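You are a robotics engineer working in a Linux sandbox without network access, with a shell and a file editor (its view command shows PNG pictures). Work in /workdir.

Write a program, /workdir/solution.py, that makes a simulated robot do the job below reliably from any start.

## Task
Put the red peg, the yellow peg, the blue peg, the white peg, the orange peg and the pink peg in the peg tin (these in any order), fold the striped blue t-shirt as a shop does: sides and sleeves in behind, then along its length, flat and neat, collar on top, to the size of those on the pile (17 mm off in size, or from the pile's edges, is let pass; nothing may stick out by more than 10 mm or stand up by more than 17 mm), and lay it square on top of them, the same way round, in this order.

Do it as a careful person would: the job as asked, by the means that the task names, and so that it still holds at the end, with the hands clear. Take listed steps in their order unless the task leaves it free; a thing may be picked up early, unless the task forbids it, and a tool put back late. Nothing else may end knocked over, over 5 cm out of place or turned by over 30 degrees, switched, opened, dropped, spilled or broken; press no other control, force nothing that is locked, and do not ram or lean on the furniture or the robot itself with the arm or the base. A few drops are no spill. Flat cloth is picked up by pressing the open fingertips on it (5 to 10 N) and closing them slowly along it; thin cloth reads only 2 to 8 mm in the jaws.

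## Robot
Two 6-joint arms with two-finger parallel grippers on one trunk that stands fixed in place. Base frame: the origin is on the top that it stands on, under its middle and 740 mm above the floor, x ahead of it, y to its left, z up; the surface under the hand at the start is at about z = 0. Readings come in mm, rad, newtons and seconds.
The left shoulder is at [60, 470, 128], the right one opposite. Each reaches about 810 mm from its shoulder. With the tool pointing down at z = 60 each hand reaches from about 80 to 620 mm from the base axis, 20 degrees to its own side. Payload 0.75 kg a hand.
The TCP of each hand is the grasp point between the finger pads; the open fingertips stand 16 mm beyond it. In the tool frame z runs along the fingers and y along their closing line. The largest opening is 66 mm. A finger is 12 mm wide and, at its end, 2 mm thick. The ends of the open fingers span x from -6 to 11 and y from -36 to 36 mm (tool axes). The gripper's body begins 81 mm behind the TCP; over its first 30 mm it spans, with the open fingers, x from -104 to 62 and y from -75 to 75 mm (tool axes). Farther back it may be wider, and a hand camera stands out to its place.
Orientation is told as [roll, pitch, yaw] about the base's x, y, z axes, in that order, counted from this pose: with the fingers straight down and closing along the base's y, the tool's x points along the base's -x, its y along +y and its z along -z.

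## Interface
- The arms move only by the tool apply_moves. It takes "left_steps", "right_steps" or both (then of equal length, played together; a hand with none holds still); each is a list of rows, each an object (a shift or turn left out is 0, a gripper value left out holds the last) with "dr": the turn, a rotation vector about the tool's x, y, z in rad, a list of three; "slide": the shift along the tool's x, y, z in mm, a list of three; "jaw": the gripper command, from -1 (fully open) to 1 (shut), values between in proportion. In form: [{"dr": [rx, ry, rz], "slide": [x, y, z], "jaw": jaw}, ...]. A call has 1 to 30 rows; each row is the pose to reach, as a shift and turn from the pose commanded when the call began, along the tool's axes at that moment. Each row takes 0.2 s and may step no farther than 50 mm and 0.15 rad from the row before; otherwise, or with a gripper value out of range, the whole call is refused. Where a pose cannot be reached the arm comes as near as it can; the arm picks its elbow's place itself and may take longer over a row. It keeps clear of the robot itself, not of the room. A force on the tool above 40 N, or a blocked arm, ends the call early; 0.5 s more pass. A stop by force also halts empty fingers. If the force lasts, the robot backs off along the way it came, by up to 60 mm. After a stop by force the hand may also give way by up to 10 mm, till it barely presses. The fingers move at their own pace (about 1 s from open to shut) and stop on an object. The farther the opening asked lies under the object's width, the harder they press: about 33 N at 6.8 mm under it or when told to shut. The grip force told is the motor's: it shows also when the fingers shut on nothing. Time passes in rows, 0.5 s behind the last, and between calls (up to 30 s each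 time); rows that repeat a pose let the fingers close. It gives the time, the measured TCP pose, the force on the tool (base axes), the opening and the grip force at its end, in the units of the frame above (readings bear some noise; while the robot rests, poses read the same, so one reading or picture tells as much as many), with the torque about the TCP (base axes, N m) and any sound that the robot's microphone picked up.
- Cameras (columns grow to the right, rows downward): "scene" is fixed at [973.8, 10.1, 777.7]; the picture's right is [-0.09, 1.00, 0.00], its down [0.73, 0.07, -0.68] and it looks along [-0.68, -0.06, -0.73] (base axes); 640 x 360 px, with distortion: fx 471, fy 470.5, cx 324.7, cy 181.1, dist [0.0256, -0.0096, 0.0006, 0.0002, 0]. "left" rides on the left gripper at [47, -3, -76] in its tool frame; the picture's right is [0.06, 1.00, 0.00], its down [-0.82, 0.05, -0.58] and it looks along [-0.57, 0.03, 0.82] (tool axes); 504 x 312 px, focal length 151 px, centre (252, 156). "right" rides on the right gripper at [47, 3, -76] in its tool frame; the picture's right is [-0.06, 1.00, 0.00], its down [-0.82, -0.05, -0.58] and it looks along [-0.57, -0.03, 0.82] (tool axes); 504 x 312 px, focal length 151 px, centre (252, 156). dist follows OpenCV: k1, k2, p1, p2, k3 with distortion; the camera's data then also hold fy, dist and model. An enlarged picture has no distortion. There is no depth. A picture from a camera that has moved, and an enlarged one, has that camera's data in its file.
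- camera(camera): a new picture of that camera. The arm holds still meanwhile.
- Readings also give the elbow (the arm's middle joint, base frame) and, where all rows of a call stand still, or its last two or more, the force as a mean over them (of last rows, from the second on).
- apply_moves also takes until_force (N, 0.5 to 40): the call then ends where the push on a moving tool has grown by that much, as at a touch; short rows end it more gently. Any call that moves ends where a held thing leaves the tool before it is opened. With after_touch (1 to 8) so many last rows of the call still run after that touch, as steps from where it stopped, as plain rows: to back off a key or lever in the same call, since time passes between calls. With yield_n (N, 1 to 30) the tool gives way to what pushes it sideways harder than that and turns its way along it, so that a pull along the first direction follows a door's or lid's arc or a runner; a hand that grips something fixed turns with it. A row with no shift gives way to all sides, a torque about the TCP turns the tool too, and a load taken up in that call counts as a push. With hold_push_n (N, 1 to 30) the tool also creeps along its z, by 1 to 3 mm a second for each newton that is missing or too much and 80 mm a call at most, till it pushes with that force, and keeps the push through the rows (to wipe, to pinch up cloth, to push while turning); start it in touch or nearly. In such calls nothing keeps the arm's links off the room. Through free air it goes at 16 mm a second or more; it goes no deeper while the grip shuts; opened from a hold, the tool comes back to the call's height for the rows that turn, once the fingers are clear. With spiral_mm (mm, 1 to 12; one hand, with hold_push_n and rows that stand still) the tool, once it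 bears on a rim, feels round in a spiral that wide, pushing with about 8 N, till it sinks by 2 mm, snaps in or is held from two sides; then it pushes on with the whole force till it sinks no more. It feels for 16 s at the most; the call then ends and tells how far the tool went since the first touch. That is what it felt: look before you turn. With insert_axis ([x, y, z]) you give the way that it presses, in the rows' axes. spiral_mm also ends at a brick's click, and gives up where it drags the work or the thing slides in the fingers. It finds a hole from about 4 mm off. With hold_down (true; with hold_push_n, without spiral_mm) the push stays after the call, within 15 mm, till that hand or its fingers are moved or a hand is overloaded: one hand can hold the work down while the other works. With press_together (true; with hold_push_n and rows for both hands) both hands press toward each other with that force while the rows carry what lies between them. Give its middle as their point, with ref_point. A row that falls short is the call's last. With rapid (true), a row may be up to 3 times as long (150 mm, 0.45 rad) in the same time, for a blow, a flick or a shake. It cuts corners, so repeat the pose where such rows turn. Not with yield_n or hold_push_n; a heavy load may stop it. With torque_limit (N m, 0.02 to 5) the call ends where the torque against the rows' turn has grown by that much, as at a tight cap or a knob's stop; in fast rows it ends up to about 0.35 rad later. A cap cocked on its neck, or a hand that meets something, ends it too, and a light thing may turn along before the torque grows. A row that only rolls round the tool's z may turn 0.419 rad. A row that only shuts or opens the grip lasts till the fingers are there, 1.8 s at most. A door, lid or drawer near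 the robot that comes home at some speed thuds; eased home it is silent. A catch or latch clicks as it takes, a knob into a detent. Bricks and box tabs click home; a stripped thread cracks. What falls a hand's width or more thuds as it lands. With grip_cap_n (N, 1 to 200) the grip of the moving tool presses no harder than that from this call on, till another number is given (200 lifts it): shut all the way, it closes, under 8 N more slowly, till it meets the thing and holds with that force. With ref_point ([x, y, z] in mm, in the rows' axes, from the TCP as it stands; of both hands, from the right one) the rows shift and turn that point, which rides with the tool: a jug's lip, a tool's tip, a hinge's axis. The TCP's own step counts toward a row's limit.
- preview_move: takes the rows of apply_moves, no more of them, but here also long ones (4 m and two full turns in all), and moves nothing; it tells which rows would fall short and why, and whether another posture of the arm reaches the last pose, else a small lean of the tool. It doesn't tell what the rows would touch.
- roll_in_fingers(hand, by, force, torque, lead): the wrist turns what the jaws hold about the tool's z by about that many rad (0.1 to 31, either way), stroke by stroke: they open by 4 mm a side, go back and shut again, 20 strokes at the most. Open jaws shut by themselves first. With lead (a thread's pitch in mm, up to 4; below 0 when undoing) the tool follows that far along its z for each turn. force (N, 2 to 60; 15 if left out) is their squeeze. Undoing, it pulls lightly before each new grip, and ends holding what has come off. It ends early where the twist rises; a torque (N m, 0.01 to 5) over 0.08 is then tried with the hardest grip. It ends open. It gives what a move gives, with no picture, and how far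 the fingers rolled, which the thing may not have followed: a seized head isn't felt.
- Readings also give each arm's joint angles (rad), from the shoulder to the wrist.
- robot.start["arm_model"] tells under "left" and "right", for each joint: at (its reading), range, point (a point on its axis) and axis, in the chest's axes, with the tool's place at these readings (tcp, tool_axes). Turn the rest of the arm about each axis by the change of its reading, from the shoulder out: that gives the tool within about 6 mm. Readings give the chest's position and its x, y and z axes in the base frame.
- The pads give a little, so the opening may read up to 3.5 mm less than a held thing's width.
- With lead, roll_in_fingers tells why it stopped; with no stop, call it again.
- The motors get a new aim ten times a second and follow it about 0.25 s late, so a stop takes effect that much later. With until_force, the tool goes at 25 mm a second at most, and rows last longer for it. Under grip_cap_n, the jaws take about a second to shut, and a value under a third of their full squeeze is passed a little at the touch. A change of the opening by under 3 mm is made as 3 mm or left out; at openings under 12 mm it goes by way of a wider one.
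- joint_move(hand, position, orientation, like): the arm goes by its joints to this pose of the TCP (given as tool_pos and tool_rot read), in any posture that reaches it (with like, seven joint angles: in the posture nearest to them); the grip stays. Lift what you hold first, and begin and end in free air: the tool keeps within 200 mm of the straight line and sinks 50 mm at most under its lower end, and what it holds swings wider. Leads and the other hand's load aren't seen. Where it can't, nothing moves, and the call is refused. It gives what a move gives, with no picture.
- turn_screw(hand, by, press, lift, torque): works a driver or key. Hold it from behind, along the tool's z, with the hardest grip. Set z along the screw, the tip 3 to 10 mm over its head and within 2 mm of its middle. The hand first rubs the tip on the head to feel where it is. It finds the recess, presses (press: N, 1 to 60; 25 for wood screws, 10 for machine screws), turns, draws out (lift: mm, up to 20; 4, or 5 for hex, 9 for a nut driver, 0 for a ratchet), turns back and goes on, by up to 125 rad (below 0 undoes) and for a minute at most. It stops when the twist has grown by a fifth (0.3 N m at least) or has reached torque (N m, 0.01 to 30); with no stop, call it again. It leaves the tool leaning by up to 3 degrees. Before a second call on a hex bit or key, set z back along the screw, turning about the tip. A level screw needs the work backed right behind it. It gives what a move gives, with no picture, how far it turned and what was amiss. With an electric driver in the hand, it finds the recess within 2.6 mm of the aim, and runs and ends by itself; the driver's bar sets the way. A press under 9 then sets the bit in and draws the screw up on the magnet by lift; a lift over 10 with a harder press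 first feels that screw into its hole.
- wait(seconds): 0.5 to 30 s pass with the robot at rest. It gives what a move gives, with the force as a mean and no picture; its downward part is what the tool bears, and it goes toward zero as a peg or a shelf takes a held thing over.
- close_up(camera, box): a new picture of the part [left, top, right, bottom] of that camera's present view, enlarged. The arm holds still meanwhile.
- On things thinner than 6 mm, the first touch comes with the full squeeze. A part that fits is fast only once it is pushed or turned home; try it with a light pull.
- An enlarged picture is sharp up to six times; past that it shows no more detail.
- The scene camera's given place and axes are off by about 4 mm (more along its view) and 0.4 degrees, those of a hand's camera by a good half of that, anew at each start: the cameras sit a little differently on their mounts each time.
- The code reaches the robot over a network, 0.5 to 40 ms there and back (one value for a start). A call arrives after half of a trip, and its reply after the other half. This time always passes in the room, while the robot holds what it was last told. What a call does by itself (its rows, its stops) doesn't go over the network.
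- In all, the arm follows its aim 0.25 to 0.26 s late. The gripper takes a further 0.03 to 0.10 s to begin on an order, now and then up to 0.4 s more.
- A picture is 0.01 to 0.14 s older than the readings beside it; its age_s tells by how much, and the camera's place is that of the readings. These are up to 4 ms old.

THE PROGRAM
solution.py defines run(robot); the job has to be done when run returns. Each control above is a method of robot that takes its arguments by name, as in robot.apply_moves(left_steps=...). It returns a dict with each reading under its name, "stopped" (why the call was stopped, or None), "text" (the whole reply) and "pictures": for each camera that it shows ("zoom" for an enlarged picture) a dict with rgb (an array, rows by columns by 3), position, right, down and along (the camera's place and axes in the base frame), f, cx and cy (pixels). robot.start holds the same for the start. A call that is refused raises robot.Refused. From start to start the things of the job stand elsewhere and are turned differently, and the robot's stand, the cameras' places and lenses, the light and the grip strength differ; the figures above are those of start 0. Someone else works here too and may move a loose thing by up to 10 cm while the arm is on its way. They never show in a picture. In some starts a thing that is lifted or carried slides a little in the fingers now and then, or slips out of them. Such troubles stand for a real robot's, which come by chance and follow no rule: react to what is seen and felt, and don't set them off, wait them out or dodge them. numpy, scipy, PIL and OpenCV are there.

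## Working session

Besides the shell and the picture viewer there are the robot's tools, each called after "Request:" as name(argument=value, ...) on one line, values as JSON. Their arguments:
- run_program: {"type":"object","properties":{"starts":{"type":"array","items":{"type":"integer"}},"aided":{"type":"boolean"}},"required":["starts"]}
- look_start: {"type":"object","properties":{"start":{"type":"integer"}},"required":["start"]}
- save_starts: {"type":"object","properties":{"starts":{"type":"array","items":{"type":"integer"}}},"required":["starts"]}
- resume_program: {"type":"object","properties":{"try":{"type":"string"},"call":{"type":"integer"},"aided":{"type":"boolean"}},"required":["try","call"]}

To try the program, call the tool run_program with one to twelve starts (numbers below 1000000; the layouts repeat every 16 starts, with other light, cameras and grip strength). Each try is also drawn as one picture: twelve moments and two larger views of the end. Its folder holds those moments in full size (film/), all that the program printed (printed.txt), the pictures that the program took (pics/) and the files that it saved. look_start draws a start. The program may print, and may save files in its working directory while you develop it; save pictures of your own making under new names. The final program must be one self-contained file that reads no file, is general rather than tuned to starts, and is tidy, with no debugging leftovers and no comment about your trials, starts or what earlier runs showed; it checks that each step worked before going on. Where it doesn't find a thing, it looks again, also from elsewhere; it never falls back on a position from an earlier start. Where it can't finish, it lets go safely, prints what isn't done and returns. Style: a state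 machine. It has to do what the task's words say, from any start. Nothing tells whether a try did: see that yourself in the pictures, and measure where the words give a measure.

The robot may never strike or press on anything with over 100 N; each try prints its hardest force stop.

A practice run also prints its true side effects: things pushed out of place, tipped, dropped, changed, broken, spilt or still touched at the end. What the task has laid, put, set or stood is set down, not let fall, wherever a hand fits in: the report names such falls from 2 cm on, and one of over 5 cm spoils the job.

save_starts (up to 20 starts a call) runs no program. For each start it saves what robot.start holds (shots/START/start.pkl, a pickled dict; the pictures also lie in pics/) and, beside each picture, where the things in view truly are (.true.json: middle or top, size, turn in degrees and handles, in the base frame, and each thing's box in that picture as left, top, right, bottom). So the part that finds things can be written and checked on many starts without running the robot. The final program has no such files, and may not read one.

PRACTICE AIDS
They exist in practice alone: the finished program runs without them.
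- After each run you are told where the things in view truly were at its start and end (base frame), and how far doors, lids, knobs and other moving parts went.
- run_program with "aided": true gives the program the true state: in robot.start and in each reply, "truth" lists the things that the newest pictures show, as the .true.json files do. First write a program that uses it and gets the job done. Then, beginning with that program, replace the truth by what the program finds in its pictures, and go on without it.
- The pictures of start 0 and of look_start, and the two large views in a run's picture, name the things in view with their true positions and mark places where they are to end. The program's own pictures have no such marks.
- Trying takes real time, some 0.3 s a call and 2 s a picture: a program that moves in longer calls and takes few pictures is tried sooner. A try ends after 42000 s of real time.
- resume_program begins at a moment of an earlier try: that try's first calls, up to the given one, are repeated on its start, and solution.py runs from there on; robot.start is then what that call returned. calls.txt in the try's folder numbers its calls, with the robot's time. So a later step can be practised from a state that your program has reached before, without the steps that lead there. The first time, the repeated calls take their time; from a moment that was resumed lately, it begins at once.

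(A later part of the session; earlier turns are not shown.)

View /workdir/dev/m1.png

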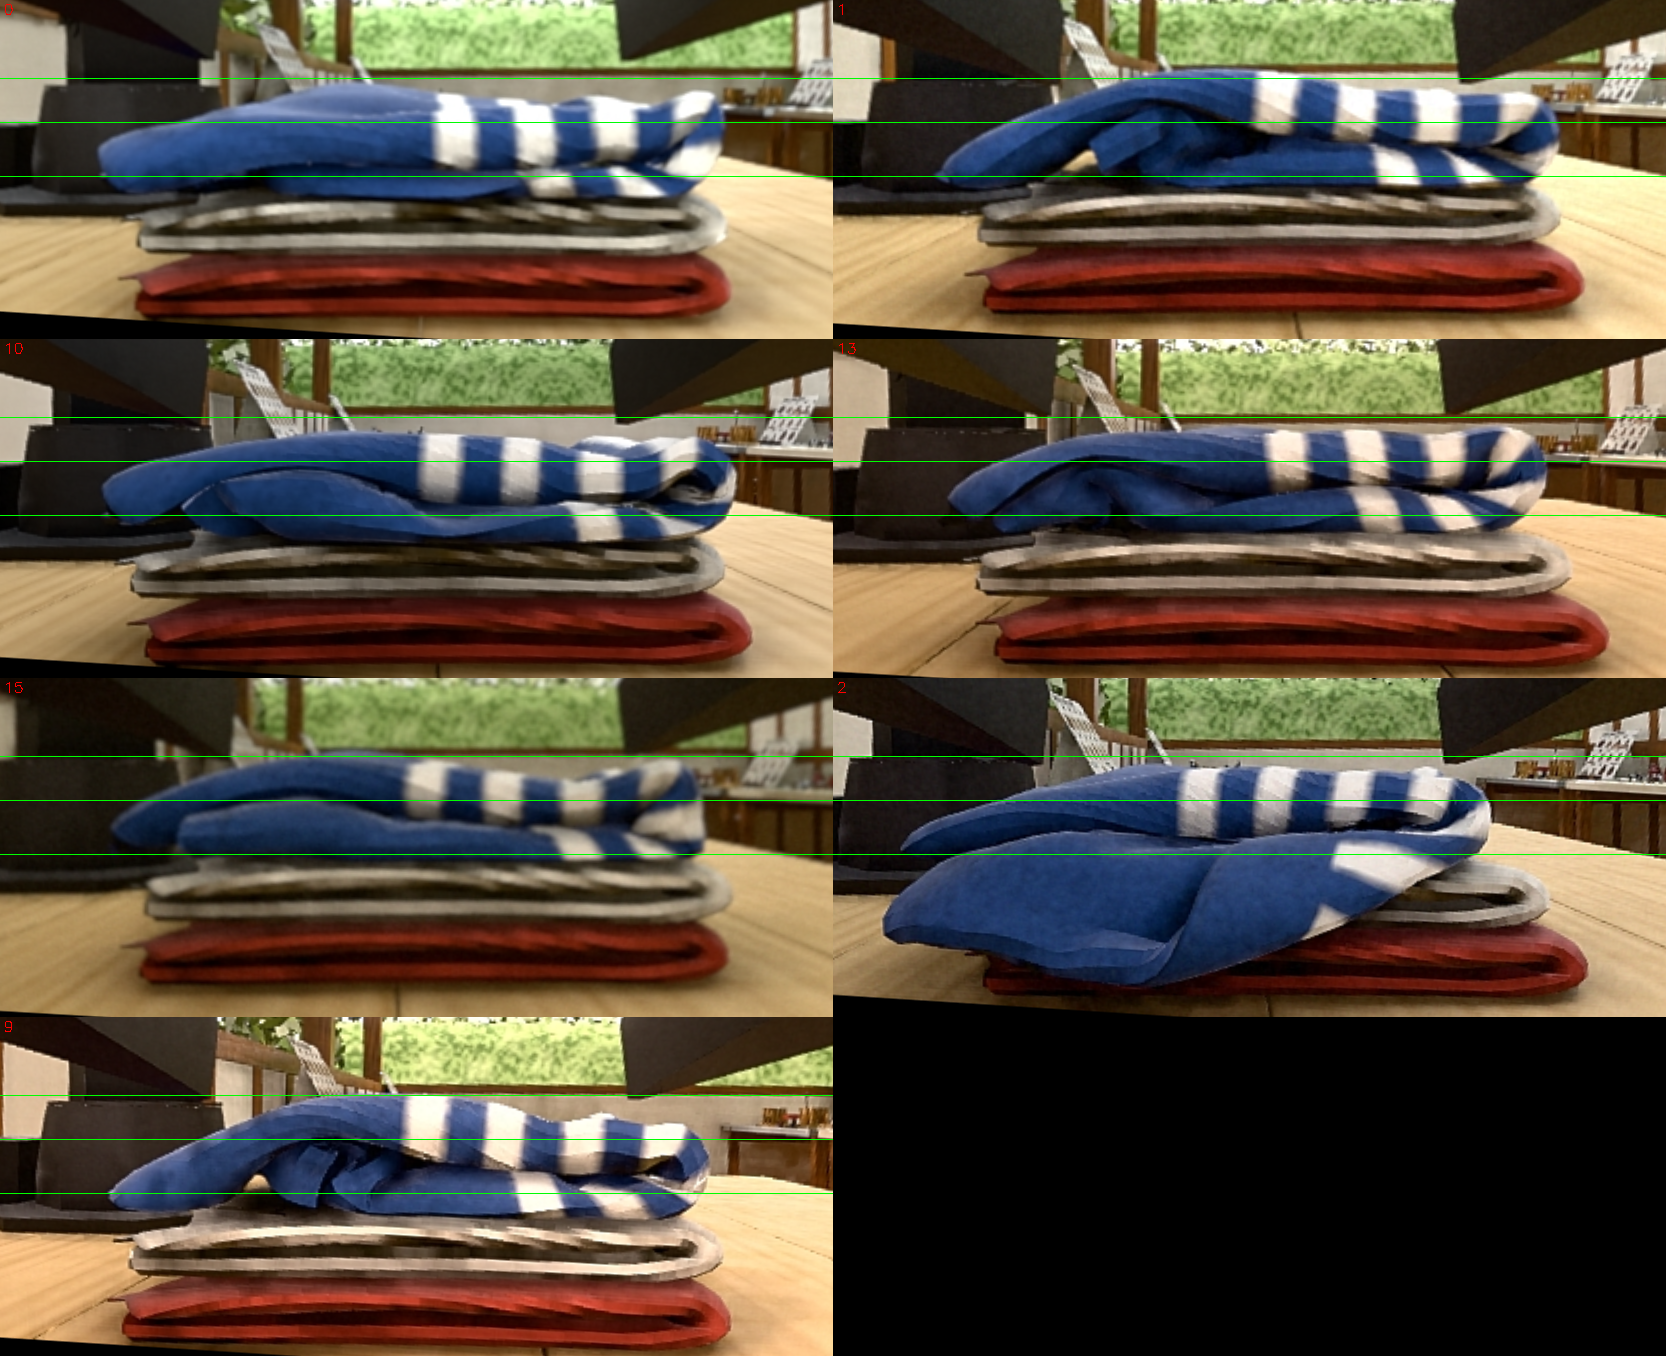

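View /workdir/dev/m.png

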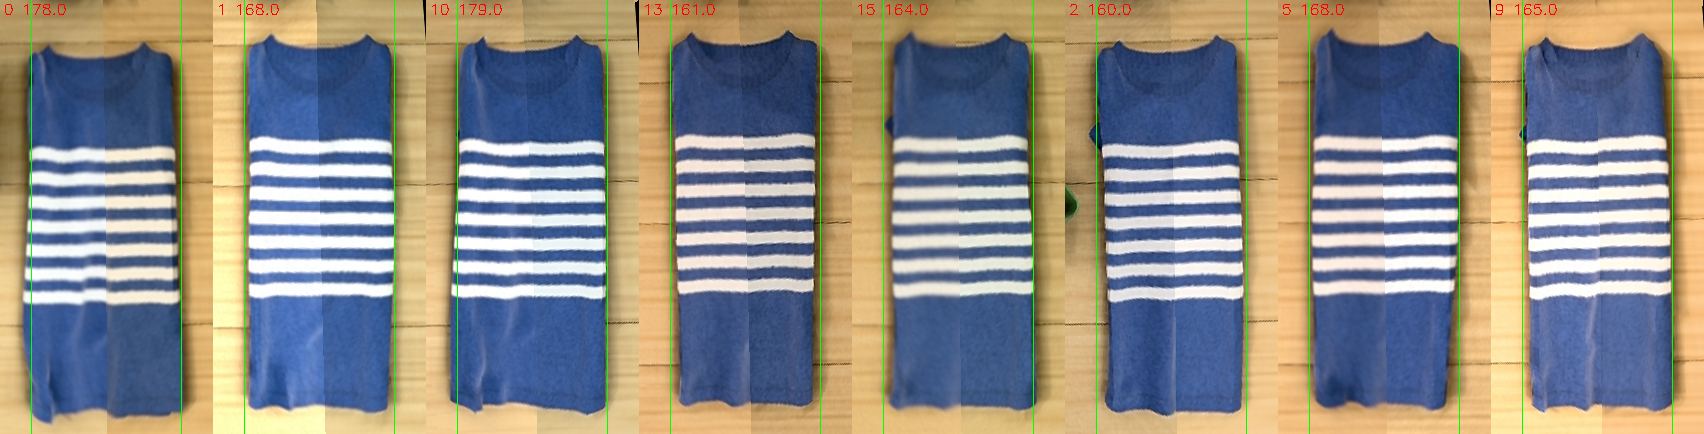

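```bash
cd /workdir/dev; ls; wc -l parts/*; cat parts/10_head.py parts/20_arm.py
```

```text
__pycache__
build.py
cache
cal1.py
cal12.pkl
cal15.pkl
cal2.py
cal28.pkl
cal3.py
cal7.pkl
core.py
data.py
dry.py
dry2.py
hang.py
harness.py
kin.py
lib0.py
m.png
m0.png
m1.png
mont.py
ortho.py
ov.py
parts
reg.py
sag.py
shots.py
sides.py
spy.py
strips.py
sub.py
t1.py
t2.py
t3.py
t4.py
t5.py
t6.py
t7.py
t8.py
tmpl.py
top.py
tops.py
vw.py
   83 parts/10_head.py
  224 parts/20_arm.py
  104 parts/30_view.py
   96 parts/40_shirt.py
  146 parts/45_things.py
   42 parts/50_survey.py
   69 parts/52_pegs.py
   76 parts/55_pile.py
   61 parts/60_strip.py
   85 parts/65_fold.py
  300 parts/80_job.py
 1286 total
"""Puts six pegs in their tin, folds a t-shirt and lays it on the pile."""
from collections import Counter, namedtuple

import cv2
import numpy as np
from scipy.optimize import least_squares
from scipy.spatial.transform import Rotation

# Lengths are in mm, in the base frame. A hand's pose is that of its fingertips.

UP = np.array([0.0, 0.0, 1.0])
FINGERS_DOWN = np.diag([-1.0, 1.0, -1.0])
SHOULDERS = {"left": np.array([60.0, 470.0, 128.0]), "right": np.array([60.0, -470.0, 128.0])}
UPPER_ARM, FOREARM, HAND, TIP = 305.9, 300.1, 216.0, 16.0
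MOST_STRETCH = 584.0
FULL_OPENING = 66.0

Pose = namedtuple("Pose", "p R")
Step = namedtuple("Step", "pose opening press", defaults=(None, 0.0))


class Trouble(Exception):
    """A step of the job did not work."""


def turn(vector):
    return Rotation.from_rotvec(vector).as_matrix()


def turn_between(a, b):
    return Rotation.from_matrix(b @ a.T).as_rotvec()


def heading(degrees):
    return np.array([np.cos(np.radians(degrees)), np.sin(np.radians(degrees)), 0.0])


def bearing(vector):
    return float(np.degrees(np.arctan2(vector[1], vector[0])))


def wrap(degrees, period=360.0):
    return (degrees + period / 2) % period - period / 2


def at(point, z):
    return np.array([point[0], point[1], z], float)


def attitude(yaw, lean=0.0, toward=None):
    """Fingers down, turned by yaw, then leaning their tips toward a bearing (default: yaw)."""
    axis = np.cross(heading(yaw if toward is None else toward), UP)
    return turn(np.radians(lean) * axis) @ turn(np.radians(yaw) * UP) @ FINGERS_DOWN


def raised(pose, by):
    return Pose(pose.p + by * UP, pose.R)


def at_height(pose, z):
    return Pose(at(pose.p, z), pose.R)


def blend(a, b, t):
    return Pose(a.p + t * (b.p - a.p), turn(t * turn_between(a.R, b.R)) @ a.R)


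class Frame:
    """A place and a bearing on the table."""

    def __init__(self, origin, yaw):
        self.origin, self.yaw = at(origin, 0.0), float(yaw)
        self.u, self.v = heading(yaw), heading(yaw + 90)

    def point(self, u, v, z=0.0):
        return self.origin + u * self.u + v * self.v + z * UP

    def local(self, points):
        d = np.asarray(points, float)[..., :2] - self.origin[:2]
        return np.stack([d @ self.u[:2], d @ self.v[:2]], -1)

    def moved(self, u=0.0, v=0.0, yaw=0.0):
        return Frame(self.point(u, v), self.yaw + yaw)


# ---------------------------------------------------------------- the arms

class Arm:
    """One arm's model: the errors of its readings, its sag and its friction."""

    COMPLIANCE = np.array([9.2, 6.5, 8.6, 15.0, 18.0, 50.0]) * 1e-6     # rad per N mm
    FRICTION = np.array([4.0, 11.0, 10.0, 3.0, 3.0, 6.0]) * 1e-3        # rad of lag

    def __init__(self, side):
        self.side, self.shoulder = side, SHOULDERS[side]
        self.offsets, self.shift, self.mount = np.zeros(6), np.zeros(3), np.zeros(6)
        self.lag = np.zeros(6)
        self.trim = np.zeros(6)
        self.aim = self.goal = None

    def skeleton(self, pose):
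        """The six joint axes and a point on each, elbow up."""
        wrist = pose.p - HAND * pose.R[:, 2]
        span = wrist - self.shoulder
        length = min(np.linalg.norm(span), UPPER_ARM + FOREARM - 1.0)
        out = heading(bearing(span))
        rise = np.arctan2(span[2], span @ out) + np.arccos(
            (UPPER_ARM ** 2 + length ** 2 - FOREARM ** 2) / (2 * UPPER_ARM * length))
        elbow = self.shoulder + UPPER_ARM * (np.cos(rise) * out + np.sin(rise) * UP)
        across, along = np.cross(UP, out), (wrist - elbow) / np.linalg.norm(wrist - elbow)
        pitch = np.cross(along, pose.R[:, 2])
        pitch /= max(np.linalg.norm(pitch), 1e-6)
        return (np.array([UP, across, across, along, pitch, pose.R[:, 2]]),
                np.array([self.shoulder, self.shoulder, elbow, wrist, wrist, wrist]))

    def jacobian(self, pose, point=None):
        axes, pivots = self.skeleton(pose)
        return np.hstack([np.cross(axes, (pose.p if point is None else point) - pivots), axes]).T

    def bent(self, pose, angles):
        """The pose after each joint has turned by a further small angle."""
        p, R = pose
        for axis, pivot, angle in list(zip(*self.skeleton(pose), angles))[::-1]:
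            step = turn(axis * angle)
            p, R = pivot + step @ (p - pivot), step @ R
        return Pose(p, R)

    def stretch(self, pose):
        return np.linalg.norm(pose.p - HAND * pose.R[:, 2] - self.shoulder)

    def within_reach(self, pose):
        """The pose, with the fingers turned away from the shoulder as far as the reach demands."""
        span = pose.p - self.shoulder
        length = np.linalg.norm(span)
        allowed = np.arccos(np.clip((length ** 2 + HAND ** 2 - MOST_STRETCH ** 2) / (2 * HAND * length), -1, 1))
        excess = np.arccos(np.clip(pose.R[:, 2] @ span / length, -1, 1)) - allowed
        if excess <= 0:
            return pose
        axis = np.cross(pose.R[:, 2], span)
        return Pose(pose.p, turn(excess * axis / np.linalg.norm(axis)) @ pose.R)

    def truly(self, read):
        p, R = self.bent(read, self.offsets)
        return Pose(p + self.shift, R)

    def as_read(self, true):
        read = true
        for _ in range(3):
            p, R = self.truly(read)
            read = Pose(read.p + true.p - p, true.R @ R.T @ read.R)
        return read

    def camera(self, read, view):
        """A view of this hand's camera, put where the camera truly is."""
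        true = self.truly(read)
        back = true.R @ read.R.T
        position = true.p + back @ (view.position - read.p) + true.R @ self.mount[:3]
        return view.placed(position, turn(true.R @ self.mount[3:]) @ back @ view.axes)

    def sag(self, pose):
        axes, pivots = self.skeleton(pose)
        lever = lambda joint, arm: -axes[joint] @ np.cross(arm, UP)
        upper, fore, hand = pivots[2] - pivots[1], pivots[3] - pivots[2], 100 * pose.R[:, 2]
        return 1e-6 * np.array([
            0.0,
            2000 + 42.4 * lever(1, upper) + 23.7 * lever(1, fore) + 45 * lever(1, hand),
            4500 + 7.0 * lever(2, fore) + 62 * lever(2, hand),
            180 * lever(3, hand), 90 * lever(4, hand), 0.0])

    def advance(self, step):
        """The pose to command so that the fingertips come to this step's pose and press."""
        pose = self.within_reach(step.pose)
        read = self.as_read(pose)
        jacobian = self.jacobian(read)
        way = np.r_[pose.p - self.goal.p, turn_between(self.goal.R, pose.R)]
        rates = np.linalg.solve(jacobian.T @ jacobian + 1e-3 * np.eye(6), jacobian.T @ way)
        self.lag = np.clip(self.lag + rates / 0.006, -1.0, 1.0)
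        self.goal = pose
        load = self.COMPLIANCE * (jacobian[:3].T @ (-step.press * UP))
        p, R = self.bent(read, self.FRICTION * self.lag - self.sag(read) + load)
        return Pose(p + self.trim[:3], turn(self.trim[3:]) @ R)


def as_row(origin, pose, opening):
    row = {"slide": (origin.R.T @ (pose.p - origin.p)).tolist(),
           "dr": Rotation.from_matrix(origin.R.T @ pose.R).as_rotvec().tolist()}
    if opening is not None:
        row["jaw"] = float(np.clip(1 - 2 * opening / FULL_OPENING, -1, 1))
    return row


class Rig:
    """Moves the hands through true poses and takes their pictures."""

    def __init__(self, robot):
        self.robot, self.reply = robot, robot.start
        self.arms = {side: Arm(side) for side in SHOULDERS}
        for side in self.arms:
            self.resync(side)

    def read(self, side):
        R = Rotation.from_euler("xyz", self.reply[side + "_tool_rot"]).as_matrix() @ FINGERS_DOWN
        return Pose(np.array(self.reply[side + "_tool_pos"], float) + TIP * R[:, 2], R)

    def pose(self, side):
        return self.arms[side].truly(self.read(side))

    def goal(self, side):
        return self.arms[side].goal

    def width(self, side):
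        return float(self.reply[side + "_gripper_width"])

    def resync(self, side):
        """Works the commanded pose out of the readings, where it is not known."""
        arm, read = self.arms[side], self.read(side)
        axes, pivots = arm.skeleton(read)
        torques = np.cross(axes, pivots[3] - pivots) @ np.array(self.reply[side + "_contact_force"])
        arm.aim = arm.bent(read, -arm.sag(read) - arm.COMPLIANCE * torques)
        arm.goal = arm.truly(read)

    def jump(self, side, pose):
        """Goes by the joints to a pose in free air; the commanded pose is then known exactly."""
        arm = self.arms[side]
        arm.trim[:] = 0.0
        before, aim = arm.goal, arm.advance(Step(pose))
        angles = Rotation.from_matrix(aim.R @ FINGERS_DOWN).as_euler("xyz")
        try:
            self.reply = self.robot.joint_move(
                hand=side, position=(aim.p - TIP * aim.R[:, 2]).tolist(), orientation=angles.tolist(),
                like=[0.0, 0.0, 0.0, 1.5, 0.0, 1.4, 0.0])
        except self.robot.Refused:
            arm.goal = before
            raise
        arm.aim = aim
        if self.reply["stopped"]:
            self.resync(side)
            raise Trouble(f"the {side} arm was stopped: {self.reply['stopped']}")

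    def play(self, paths, **options):
        """Plays one list of steps for each hand, all of one length, a step to a row where it fits."""
        tool = lambda aim: Pose(aim.p - TIP * aim.R[:, 2], aim.R)
        arms = [self.arms[side] for side in paths]
        rows = [[(tool(arm.aim), None) for arm in arms]]
        for steps in zip(*paths.values()):
            before = [pose for pose, _ in rows[-1]]
            for arm, step in zip(arms, steps):
                arm.aim = arm.advance(step)
            count = int(max(max(np.linalg.norm(tool(arm.aim).p - pose.p) / 48,
                                np.linalg.norm(turn_between(pose.R, arm.aim.R)) / 0.14)
                            for arm, pose in zip(arms, before))) + 1
            rows += [[(blend(pose, tool(arm.aim), (i + 1) / count), step.opening)
                      for arm, pose, step in zip(arms, before, steps)] for i in range(count)]
        for first in range(0, len(rows) - 1, 30):
            origins, *batch = rows[first:first + 31]
            steps = {side + "_steps": [as_row(origins[i][0], *row[i]) for row in batch]
                     for i, side in enumerate(paths)}
            self.reply = self.robot.apply_moves(**steps, **options)
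            if self.reply["stopped"]:
                for side in paths:
                    self.resync(side)
                if "until_force" in options:
                    return
                raise Trouble(f"a move was stopped: {self.reply['stopped']}")
        if any(np.linalg.norm(self.pose(side).p - self.goal(side).p) > 35 + 5 * steps[-1].press
               for side, steps in paths.items()):
            for side in paths:
                self.resync(side)
            raise Trouble("a hand fell short of its goal")

    def line(self, routes, pace=30.0):
        """Steps along straight legs between each hand's waypoints, the hands keeping time."""
        last = {side: self.goal(side) for side in routes}
        paths = {side: [] for side in routes}
        for leg in zip(*routes.values()):
            ends = {side: end if isinstance(end, Step) else Step(end) for side, end in zip(routes, leg)}
            count = max(max(np.linalg.norm(end.pose.p - last[side].p) / pace,
                            np.linalg.norm(turn_between(last[side].R, end.pose.R)) / 0.11)
                        for side, end in ends.items())
            count = max(1, int(np.ceil(count)))
            for side, end in ends.items():
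                paths[side] += [end._replace(pose=blend(last[side], end.pose, (i + 1) / count))
                                for i in range(count)]
                last[side] = end.pose
        return paths

    def go(self, routes, pace=30.0, **options):
        self.play(self.line(routes, pace), **options)

    def travel(self, side, pose):
        """Goes to a pose in free air: by the joints, or else up, across and down."""
        try:
            self.jump(side, pose)
        except self.robot.Refused:
            here = self.goal(side)
            self.go({side: [raised(end, max(0.0, 190.0 - end.p[2])) for end in (here, pose)] + [pose]}, pace=45)

    def picture(self, camera, box=None):
        """A new picture, or an enlarged part of one, with the camera's place as it is told."""
        if box is None:
            return View(self.robot.camera(camera=camera)["pictures"][camera],
                        past_fingers(self.width(camera)) if camera in self.arms else None)
        return View(self.robot.close_up(camera=camera, box=[int(b) for b in box])["pictures"]["zoom"])

    def look(self, side, box=None):
        """A new picture of a hand's camera, from where that truly is."""
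        return self.arms[side].camera(self.read(side), self.picture(side, box))
```

```bash
cd /workdir/dev; cat parts/55_pile.py parts/65_fold.py
```

```text
# ---------------------------------------------------------------- sliding the pile

# Only the left hand reaches the pile and it takes two to lay the shirt on it, so the pile is pushed
# nearer and then back. Ahead of the two fingertips it runs like a cart. Points are complex numbers here.
Stroke = namedtuple("Stroke", "way length curvature")
TIGHTEST_CURVE, GYRATION, RUN_UP, PUSH_HEIGHT = 1 / 280, 100.0, 33.0, 10.5
MOST_LEAN, SAFE_LEAN = 48.0, 32.0
PILE_CORNERS = np.array([complex(u * PILE_LENGTH, v * PILE_WIDTH) / 2 for u in (-1, 1) for v in (-1, 1)])


def flat(point):
    return complex(point[0], point[1])


def course(centre, facing, stroke, count):
    """The pile's centres and facings along a stroke; the fingertips' places and headings, with a run-up."""
    run = np.linspace(0, stroke.length, count)
    bend, way = run * stroke.curvature, np.exp(1j * np.radians(stroke.way))
    centres = centre + facing * way * run * np.sinc(bend / (2 * np.pi)) * np.exp(0.5j * bend)
    facings = facing * np.exp(1j * bend)
    behind = (PILE_WIDTH if stroke.way % 180 else PILE_LENGTH) / 2 - 4.0
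    tips = centres - facings * way * (behind + 1j * GYRATION ** 2 * stroke.curvature)
    return centres, facings, np.r_[tips[0] - RUN_UP * facing * way, tips], np.r_[facing, facings] * way


def wrist_spans(tips, aheads, lean):
    """How far the left wrist is from its shoulder's axis, and from its shoulder, while it pushes."""
    shoulder = SHOULDERS["left"]
    out = np.abs(tips - HAND * np.sin(np.radians(lean)) * aheads - flat(shoulder))
    return out, np.hypot(out, PUSH_HEIGHT + HAND * np.cos(np.radians(lean)) - shoulder[2])


def plan_strokes(pile, goal, slack, kerb, loaded):
    """The strokes that bring the pile to a goal, give or take a slack (x, y, yaw), left of y = kerb."""
    base = flat(SHOULDERS["left"])

    def faults(x, ways):
        centre, facing, found = flat(pile.origin), flat(pile.u), []
        for way, length, curve in zip(ways, x[::2], x[1::2]):
            centres, facings, tips, aheads = course(centre, facing, Stroke(way, length, curve * TIGHTEST_CURVE), 5)
            out, span = wrist_spans(tips, aheads, 0.0 if way == 180 and not loaded else SAFE_LEAN)
            corners = (centres[1:, None] + facings[1:, None] * PILE_CORNERS).ravel()
            excess = np.r_[span - MOST_STRETCH + 4, 185 - out, 190 - np.abs(tips - 100 * aheads - base),
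                           125 - np.abs(corners - base), kerb - corners.imag]
            found += [np.maximum(excess, 0) / 4, [0.7 * curve, length / 400]]
            centre, facing = centres[-1], facings[-1]
        miss = centre - flat(goal.origin)
        return np.concatenate(found + [np.array([miss.real, miss.imag, np.angle(facing / flat(goal.u), True)]) / slack])

    side = 90 if goal.origin[1] > pile.origin[1] else -90
    plans = [(np.sum(faults([], ()) ** 2), [])]
    for along in (0, 180):
        for ways in ((side,), (along,), (side, side), (side, along), (along, side), (side, along, side),
                     (along, side, along), (along, side, side), (side, side, along)):
            fit = least_squares(faults, [100.0, 0.0] * len(ways), x_scale=[100.0, 1.0] * len(ways), args=(ways,),
                                bounds=([10.0, -1.0] * len(ways), [450.0, 1.0] * len(ways)), max_nfev=30)
            plans.append((2 * fit.cost + 1.5 * len(ways), [Stroke(way, length, curve * TIGHTEST_CURVE)
                                                           for way, length, curve in zip(ways, fit.x[::2], fit.x[1::2])]))
    return min(plans, key=lambda plan: plan[0])[1]


def push_pile(rig, pile, stroke):
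    """Pushes the lowest shirt of the pile through a stroke; gives where the pile should then be."""
    centres, facings, tips, aheads = course(flat(pile.origin), flat(pile.u), stroke, int(stroke.length / 16) + 2)
    lean = next((lean for lean in np.arange(MOST_LEAN, 0, -2.0)
                 if wrist_spans(tips, aheads, lean)[1].max() < MOST_STRETCH), 0.0)
    height = 7.0 + (PUSH_HEIGHT - 7.0) * lean / MOST_LEAN
    poses = [Pose(np.array([tip.real, tip.imag, height]), attitude(np.angle(ahead, True), lean))
             for tip, ahead in zip(tips, aheads)]
    clear = Pose(poses[-1].p - 0.7 * RUN_UP * heading(np.angle(aheads[-1], True)) + 4 * UP, poses[-1].R)
    rig.travel("left", raised(poses[0], 130))
    rig.go({"left": [Step(raised(poses[0], 40), FULL_OPENING), raised(poses[0], 3), blend(*poses[:2], 0.5)]
            + poses[1:] + [poses[-1]] * 2 + [clear, raised(clear, 130)]}, pace=30)
    return Frame((centres[-1].real, centres[-1].imag), np.angle(facings[-1], True))


# ---------------------------------------------------------------- folding

SIDE_GRIPS = {"right": -403.0, "left": -22.0}       # where along the shirt each hand lifts its right fold
STRIP_WIDTHS = {"right": 176.0, "left": 178.0}
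MIDDLE_GRIP, EDGE_MARGIN, MIDDLE_TENSION = -218.0, 38.0, 7.0
PINCH_LEANS, HANG_LEANS = np.array([38.0, 22.0]), np.array([62.0, 38.0])    # right and left
LAY_SHIFT = -4.0
CLOTH_WIDTHS = (1.2, 12.0)      # what the jaws read on cloth
PINCH_PRESS = 7.0
TRUNK_CLEARANCE = 105.0


def pinch_pose(arm, point, yaw):
    """The most upright pose within reach that pinches across this bearing."""
    options = sorted(((spin / 12) ** 2 + (lean / 35) ** 2, spin, lean)
                     for spin in np.arange(-45.0, 46.0, 3.0) for lean in np.arange(-50.0, 51.0, 2.0))
    for _, spin, lean in options:
        pose = Pose(point, attitude(yaw + spin, lean))
        if arm.stretch(pose) <= MOST_STRETCH and (pose.p - HAND * pose.R[:, 2])[0] > TRUNK_CLEARANCE:
            return pose
    raise Trouble(f"the shirt is out of the {arm.side} hand's reach")


def pinch(rig, poses, opening):
    """Presses the open fingertips on the cloth and closes them along it."""
    rig.go({side: [Step(raised(pose, 70), opening)] for side, pose in poses.items()}, pace=45)
    rig.go({side: [raised(pose, 12)] * 2 for side, pose in poses.items()}, pace=20)
    for side, pose in poses.items():
        rig.arms[side].trim[:2] += 0.8 * (pose.p - rig.pose(side).p)[:2]
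    rig.play({side: [Step(raised(pose, 5))] + [Step(pose, None, PINCH_PRESS * share) for share in (0, 0.5, 1, 1)]
              for side, pose in poses.items()})
    rig.play({side: [Step(pose, opening * (0.8 - 0.2 * i), PINCH_PRESS + i % 2 - 0.5) for i in range(5)]
              + [Step(pose, None, PINCH_PRESS / 2)] for side, pose in poses.items()})


def holds_cloth(rig):
    return all(CLOTH_WIDTHS[0] < rig.width(side) < CLOTH_WIDTHS[1] for side in rig.arms)


def let_go(rig, sides, opening, rise=80.0):
    rig.play({side: [Step(rig.goal(side), opening)] for side in sides})
    rig.go({side: [raised(rig.goal(side), rise)] for side in sides})


def lay_strip(rig, poses, place):
    """Lifts the shirt by its right fold and lays it down in a Z: left side, then the front over both sides."""
    attitudes, tension = {"right": attitude(place.yaw), "left": attitude(place.yaw, 44)}, {"right": -2.0, "left": 2.0}

    def route(side, way):
        width = STRIP_WIDTHS[side]
        short, fold = 180.0 - width, 17.0 - width / 2
        points = {"up": [(-95 - short, 280), (-115 - short, 362 - short / 2)] + [(-115 - short, 362 - short / 2)] * 2,
                  "over": [(v - short, z - short / 2) for v, z in ((-105, 338), (-60, 320), (-20, 285))]
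                  + [(fold + width + 9, width + 4)],
                  "back": [(fold + 72, 75), (fold + 18, 22), (fold, 12)]}[way]
        return [Pose(place.point(SIDE_GRIPS[side] + tension[side], v, z), attitudes[side]) for v, z in points]

    rig.go({side: [raised(pose, 10), Pose(pose.p + tension[side] * place.u + 10 * place.v + 107 * UP, pose.R)]
            for side, pose in poses.items()})
    for way, pace in (("up", 30), ("over", 22), ("back", 22)):
        rig.go({side: route(side, way) for side in poses}, pace=pace)


def middle_poses(frame, u, reach, z, twist=0.0):
    """The hands either side of a frame's middle line, closing along it; twist turns the held cloth inward."""
    right, left = PINCH_LEANS + twist * (HANG_LEANS - PINCH_LEANS)
    return {"right": Pose(frame.point(u, -reach, z), attitude(frame.yaw + 84, right)),
            "left": Pose(frame.point(u, reach, z), attitude(frame.yaw - 90, left))}


def follow(rig, waypoints, pace):
    rig.go({side: [poses[side] for poses in waypoints] for side in rig.arms}, pace=pace)


def lay_on_pile(rig, strip, grip, pile):
    """Lifts the strip by its middle and draws it down on the pile, so that the hem's half goes under."""
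    reach, top = grip + MIDDLE_TENSION, pile.moved(v=LAY_SHIFT)
    follow(rig, [middle_poses(strip, MIDDLE_GRIP, grip + 2, 20), middle_poses(strip, MIDDLE_GRIP - 20, reach, 130, 0.5),
                 middle_poses(strip, MIDDLE_GRIP - 40, reach, 240, 1), middle_poses(top, -150, reach, PILE_TOP + 235, 1)], 30)
    follow(rig, [middle_poses(top, u, reach, PILE_TOP + z, twist)
                 for u, z, twist in ((-125, 200, 1), (-25, 115, 1), (62, 38, 0.5), (87, 24, 0))], 20)
    rig.play({side: [Step(rig.goal(side), 50.0)] for side in rig.arms})
    follow(rig, [middle_poses(top, 108, reach, PILE_TOP + 27), middle_poses(top, 100, reach + 25, 150)], 14)
```

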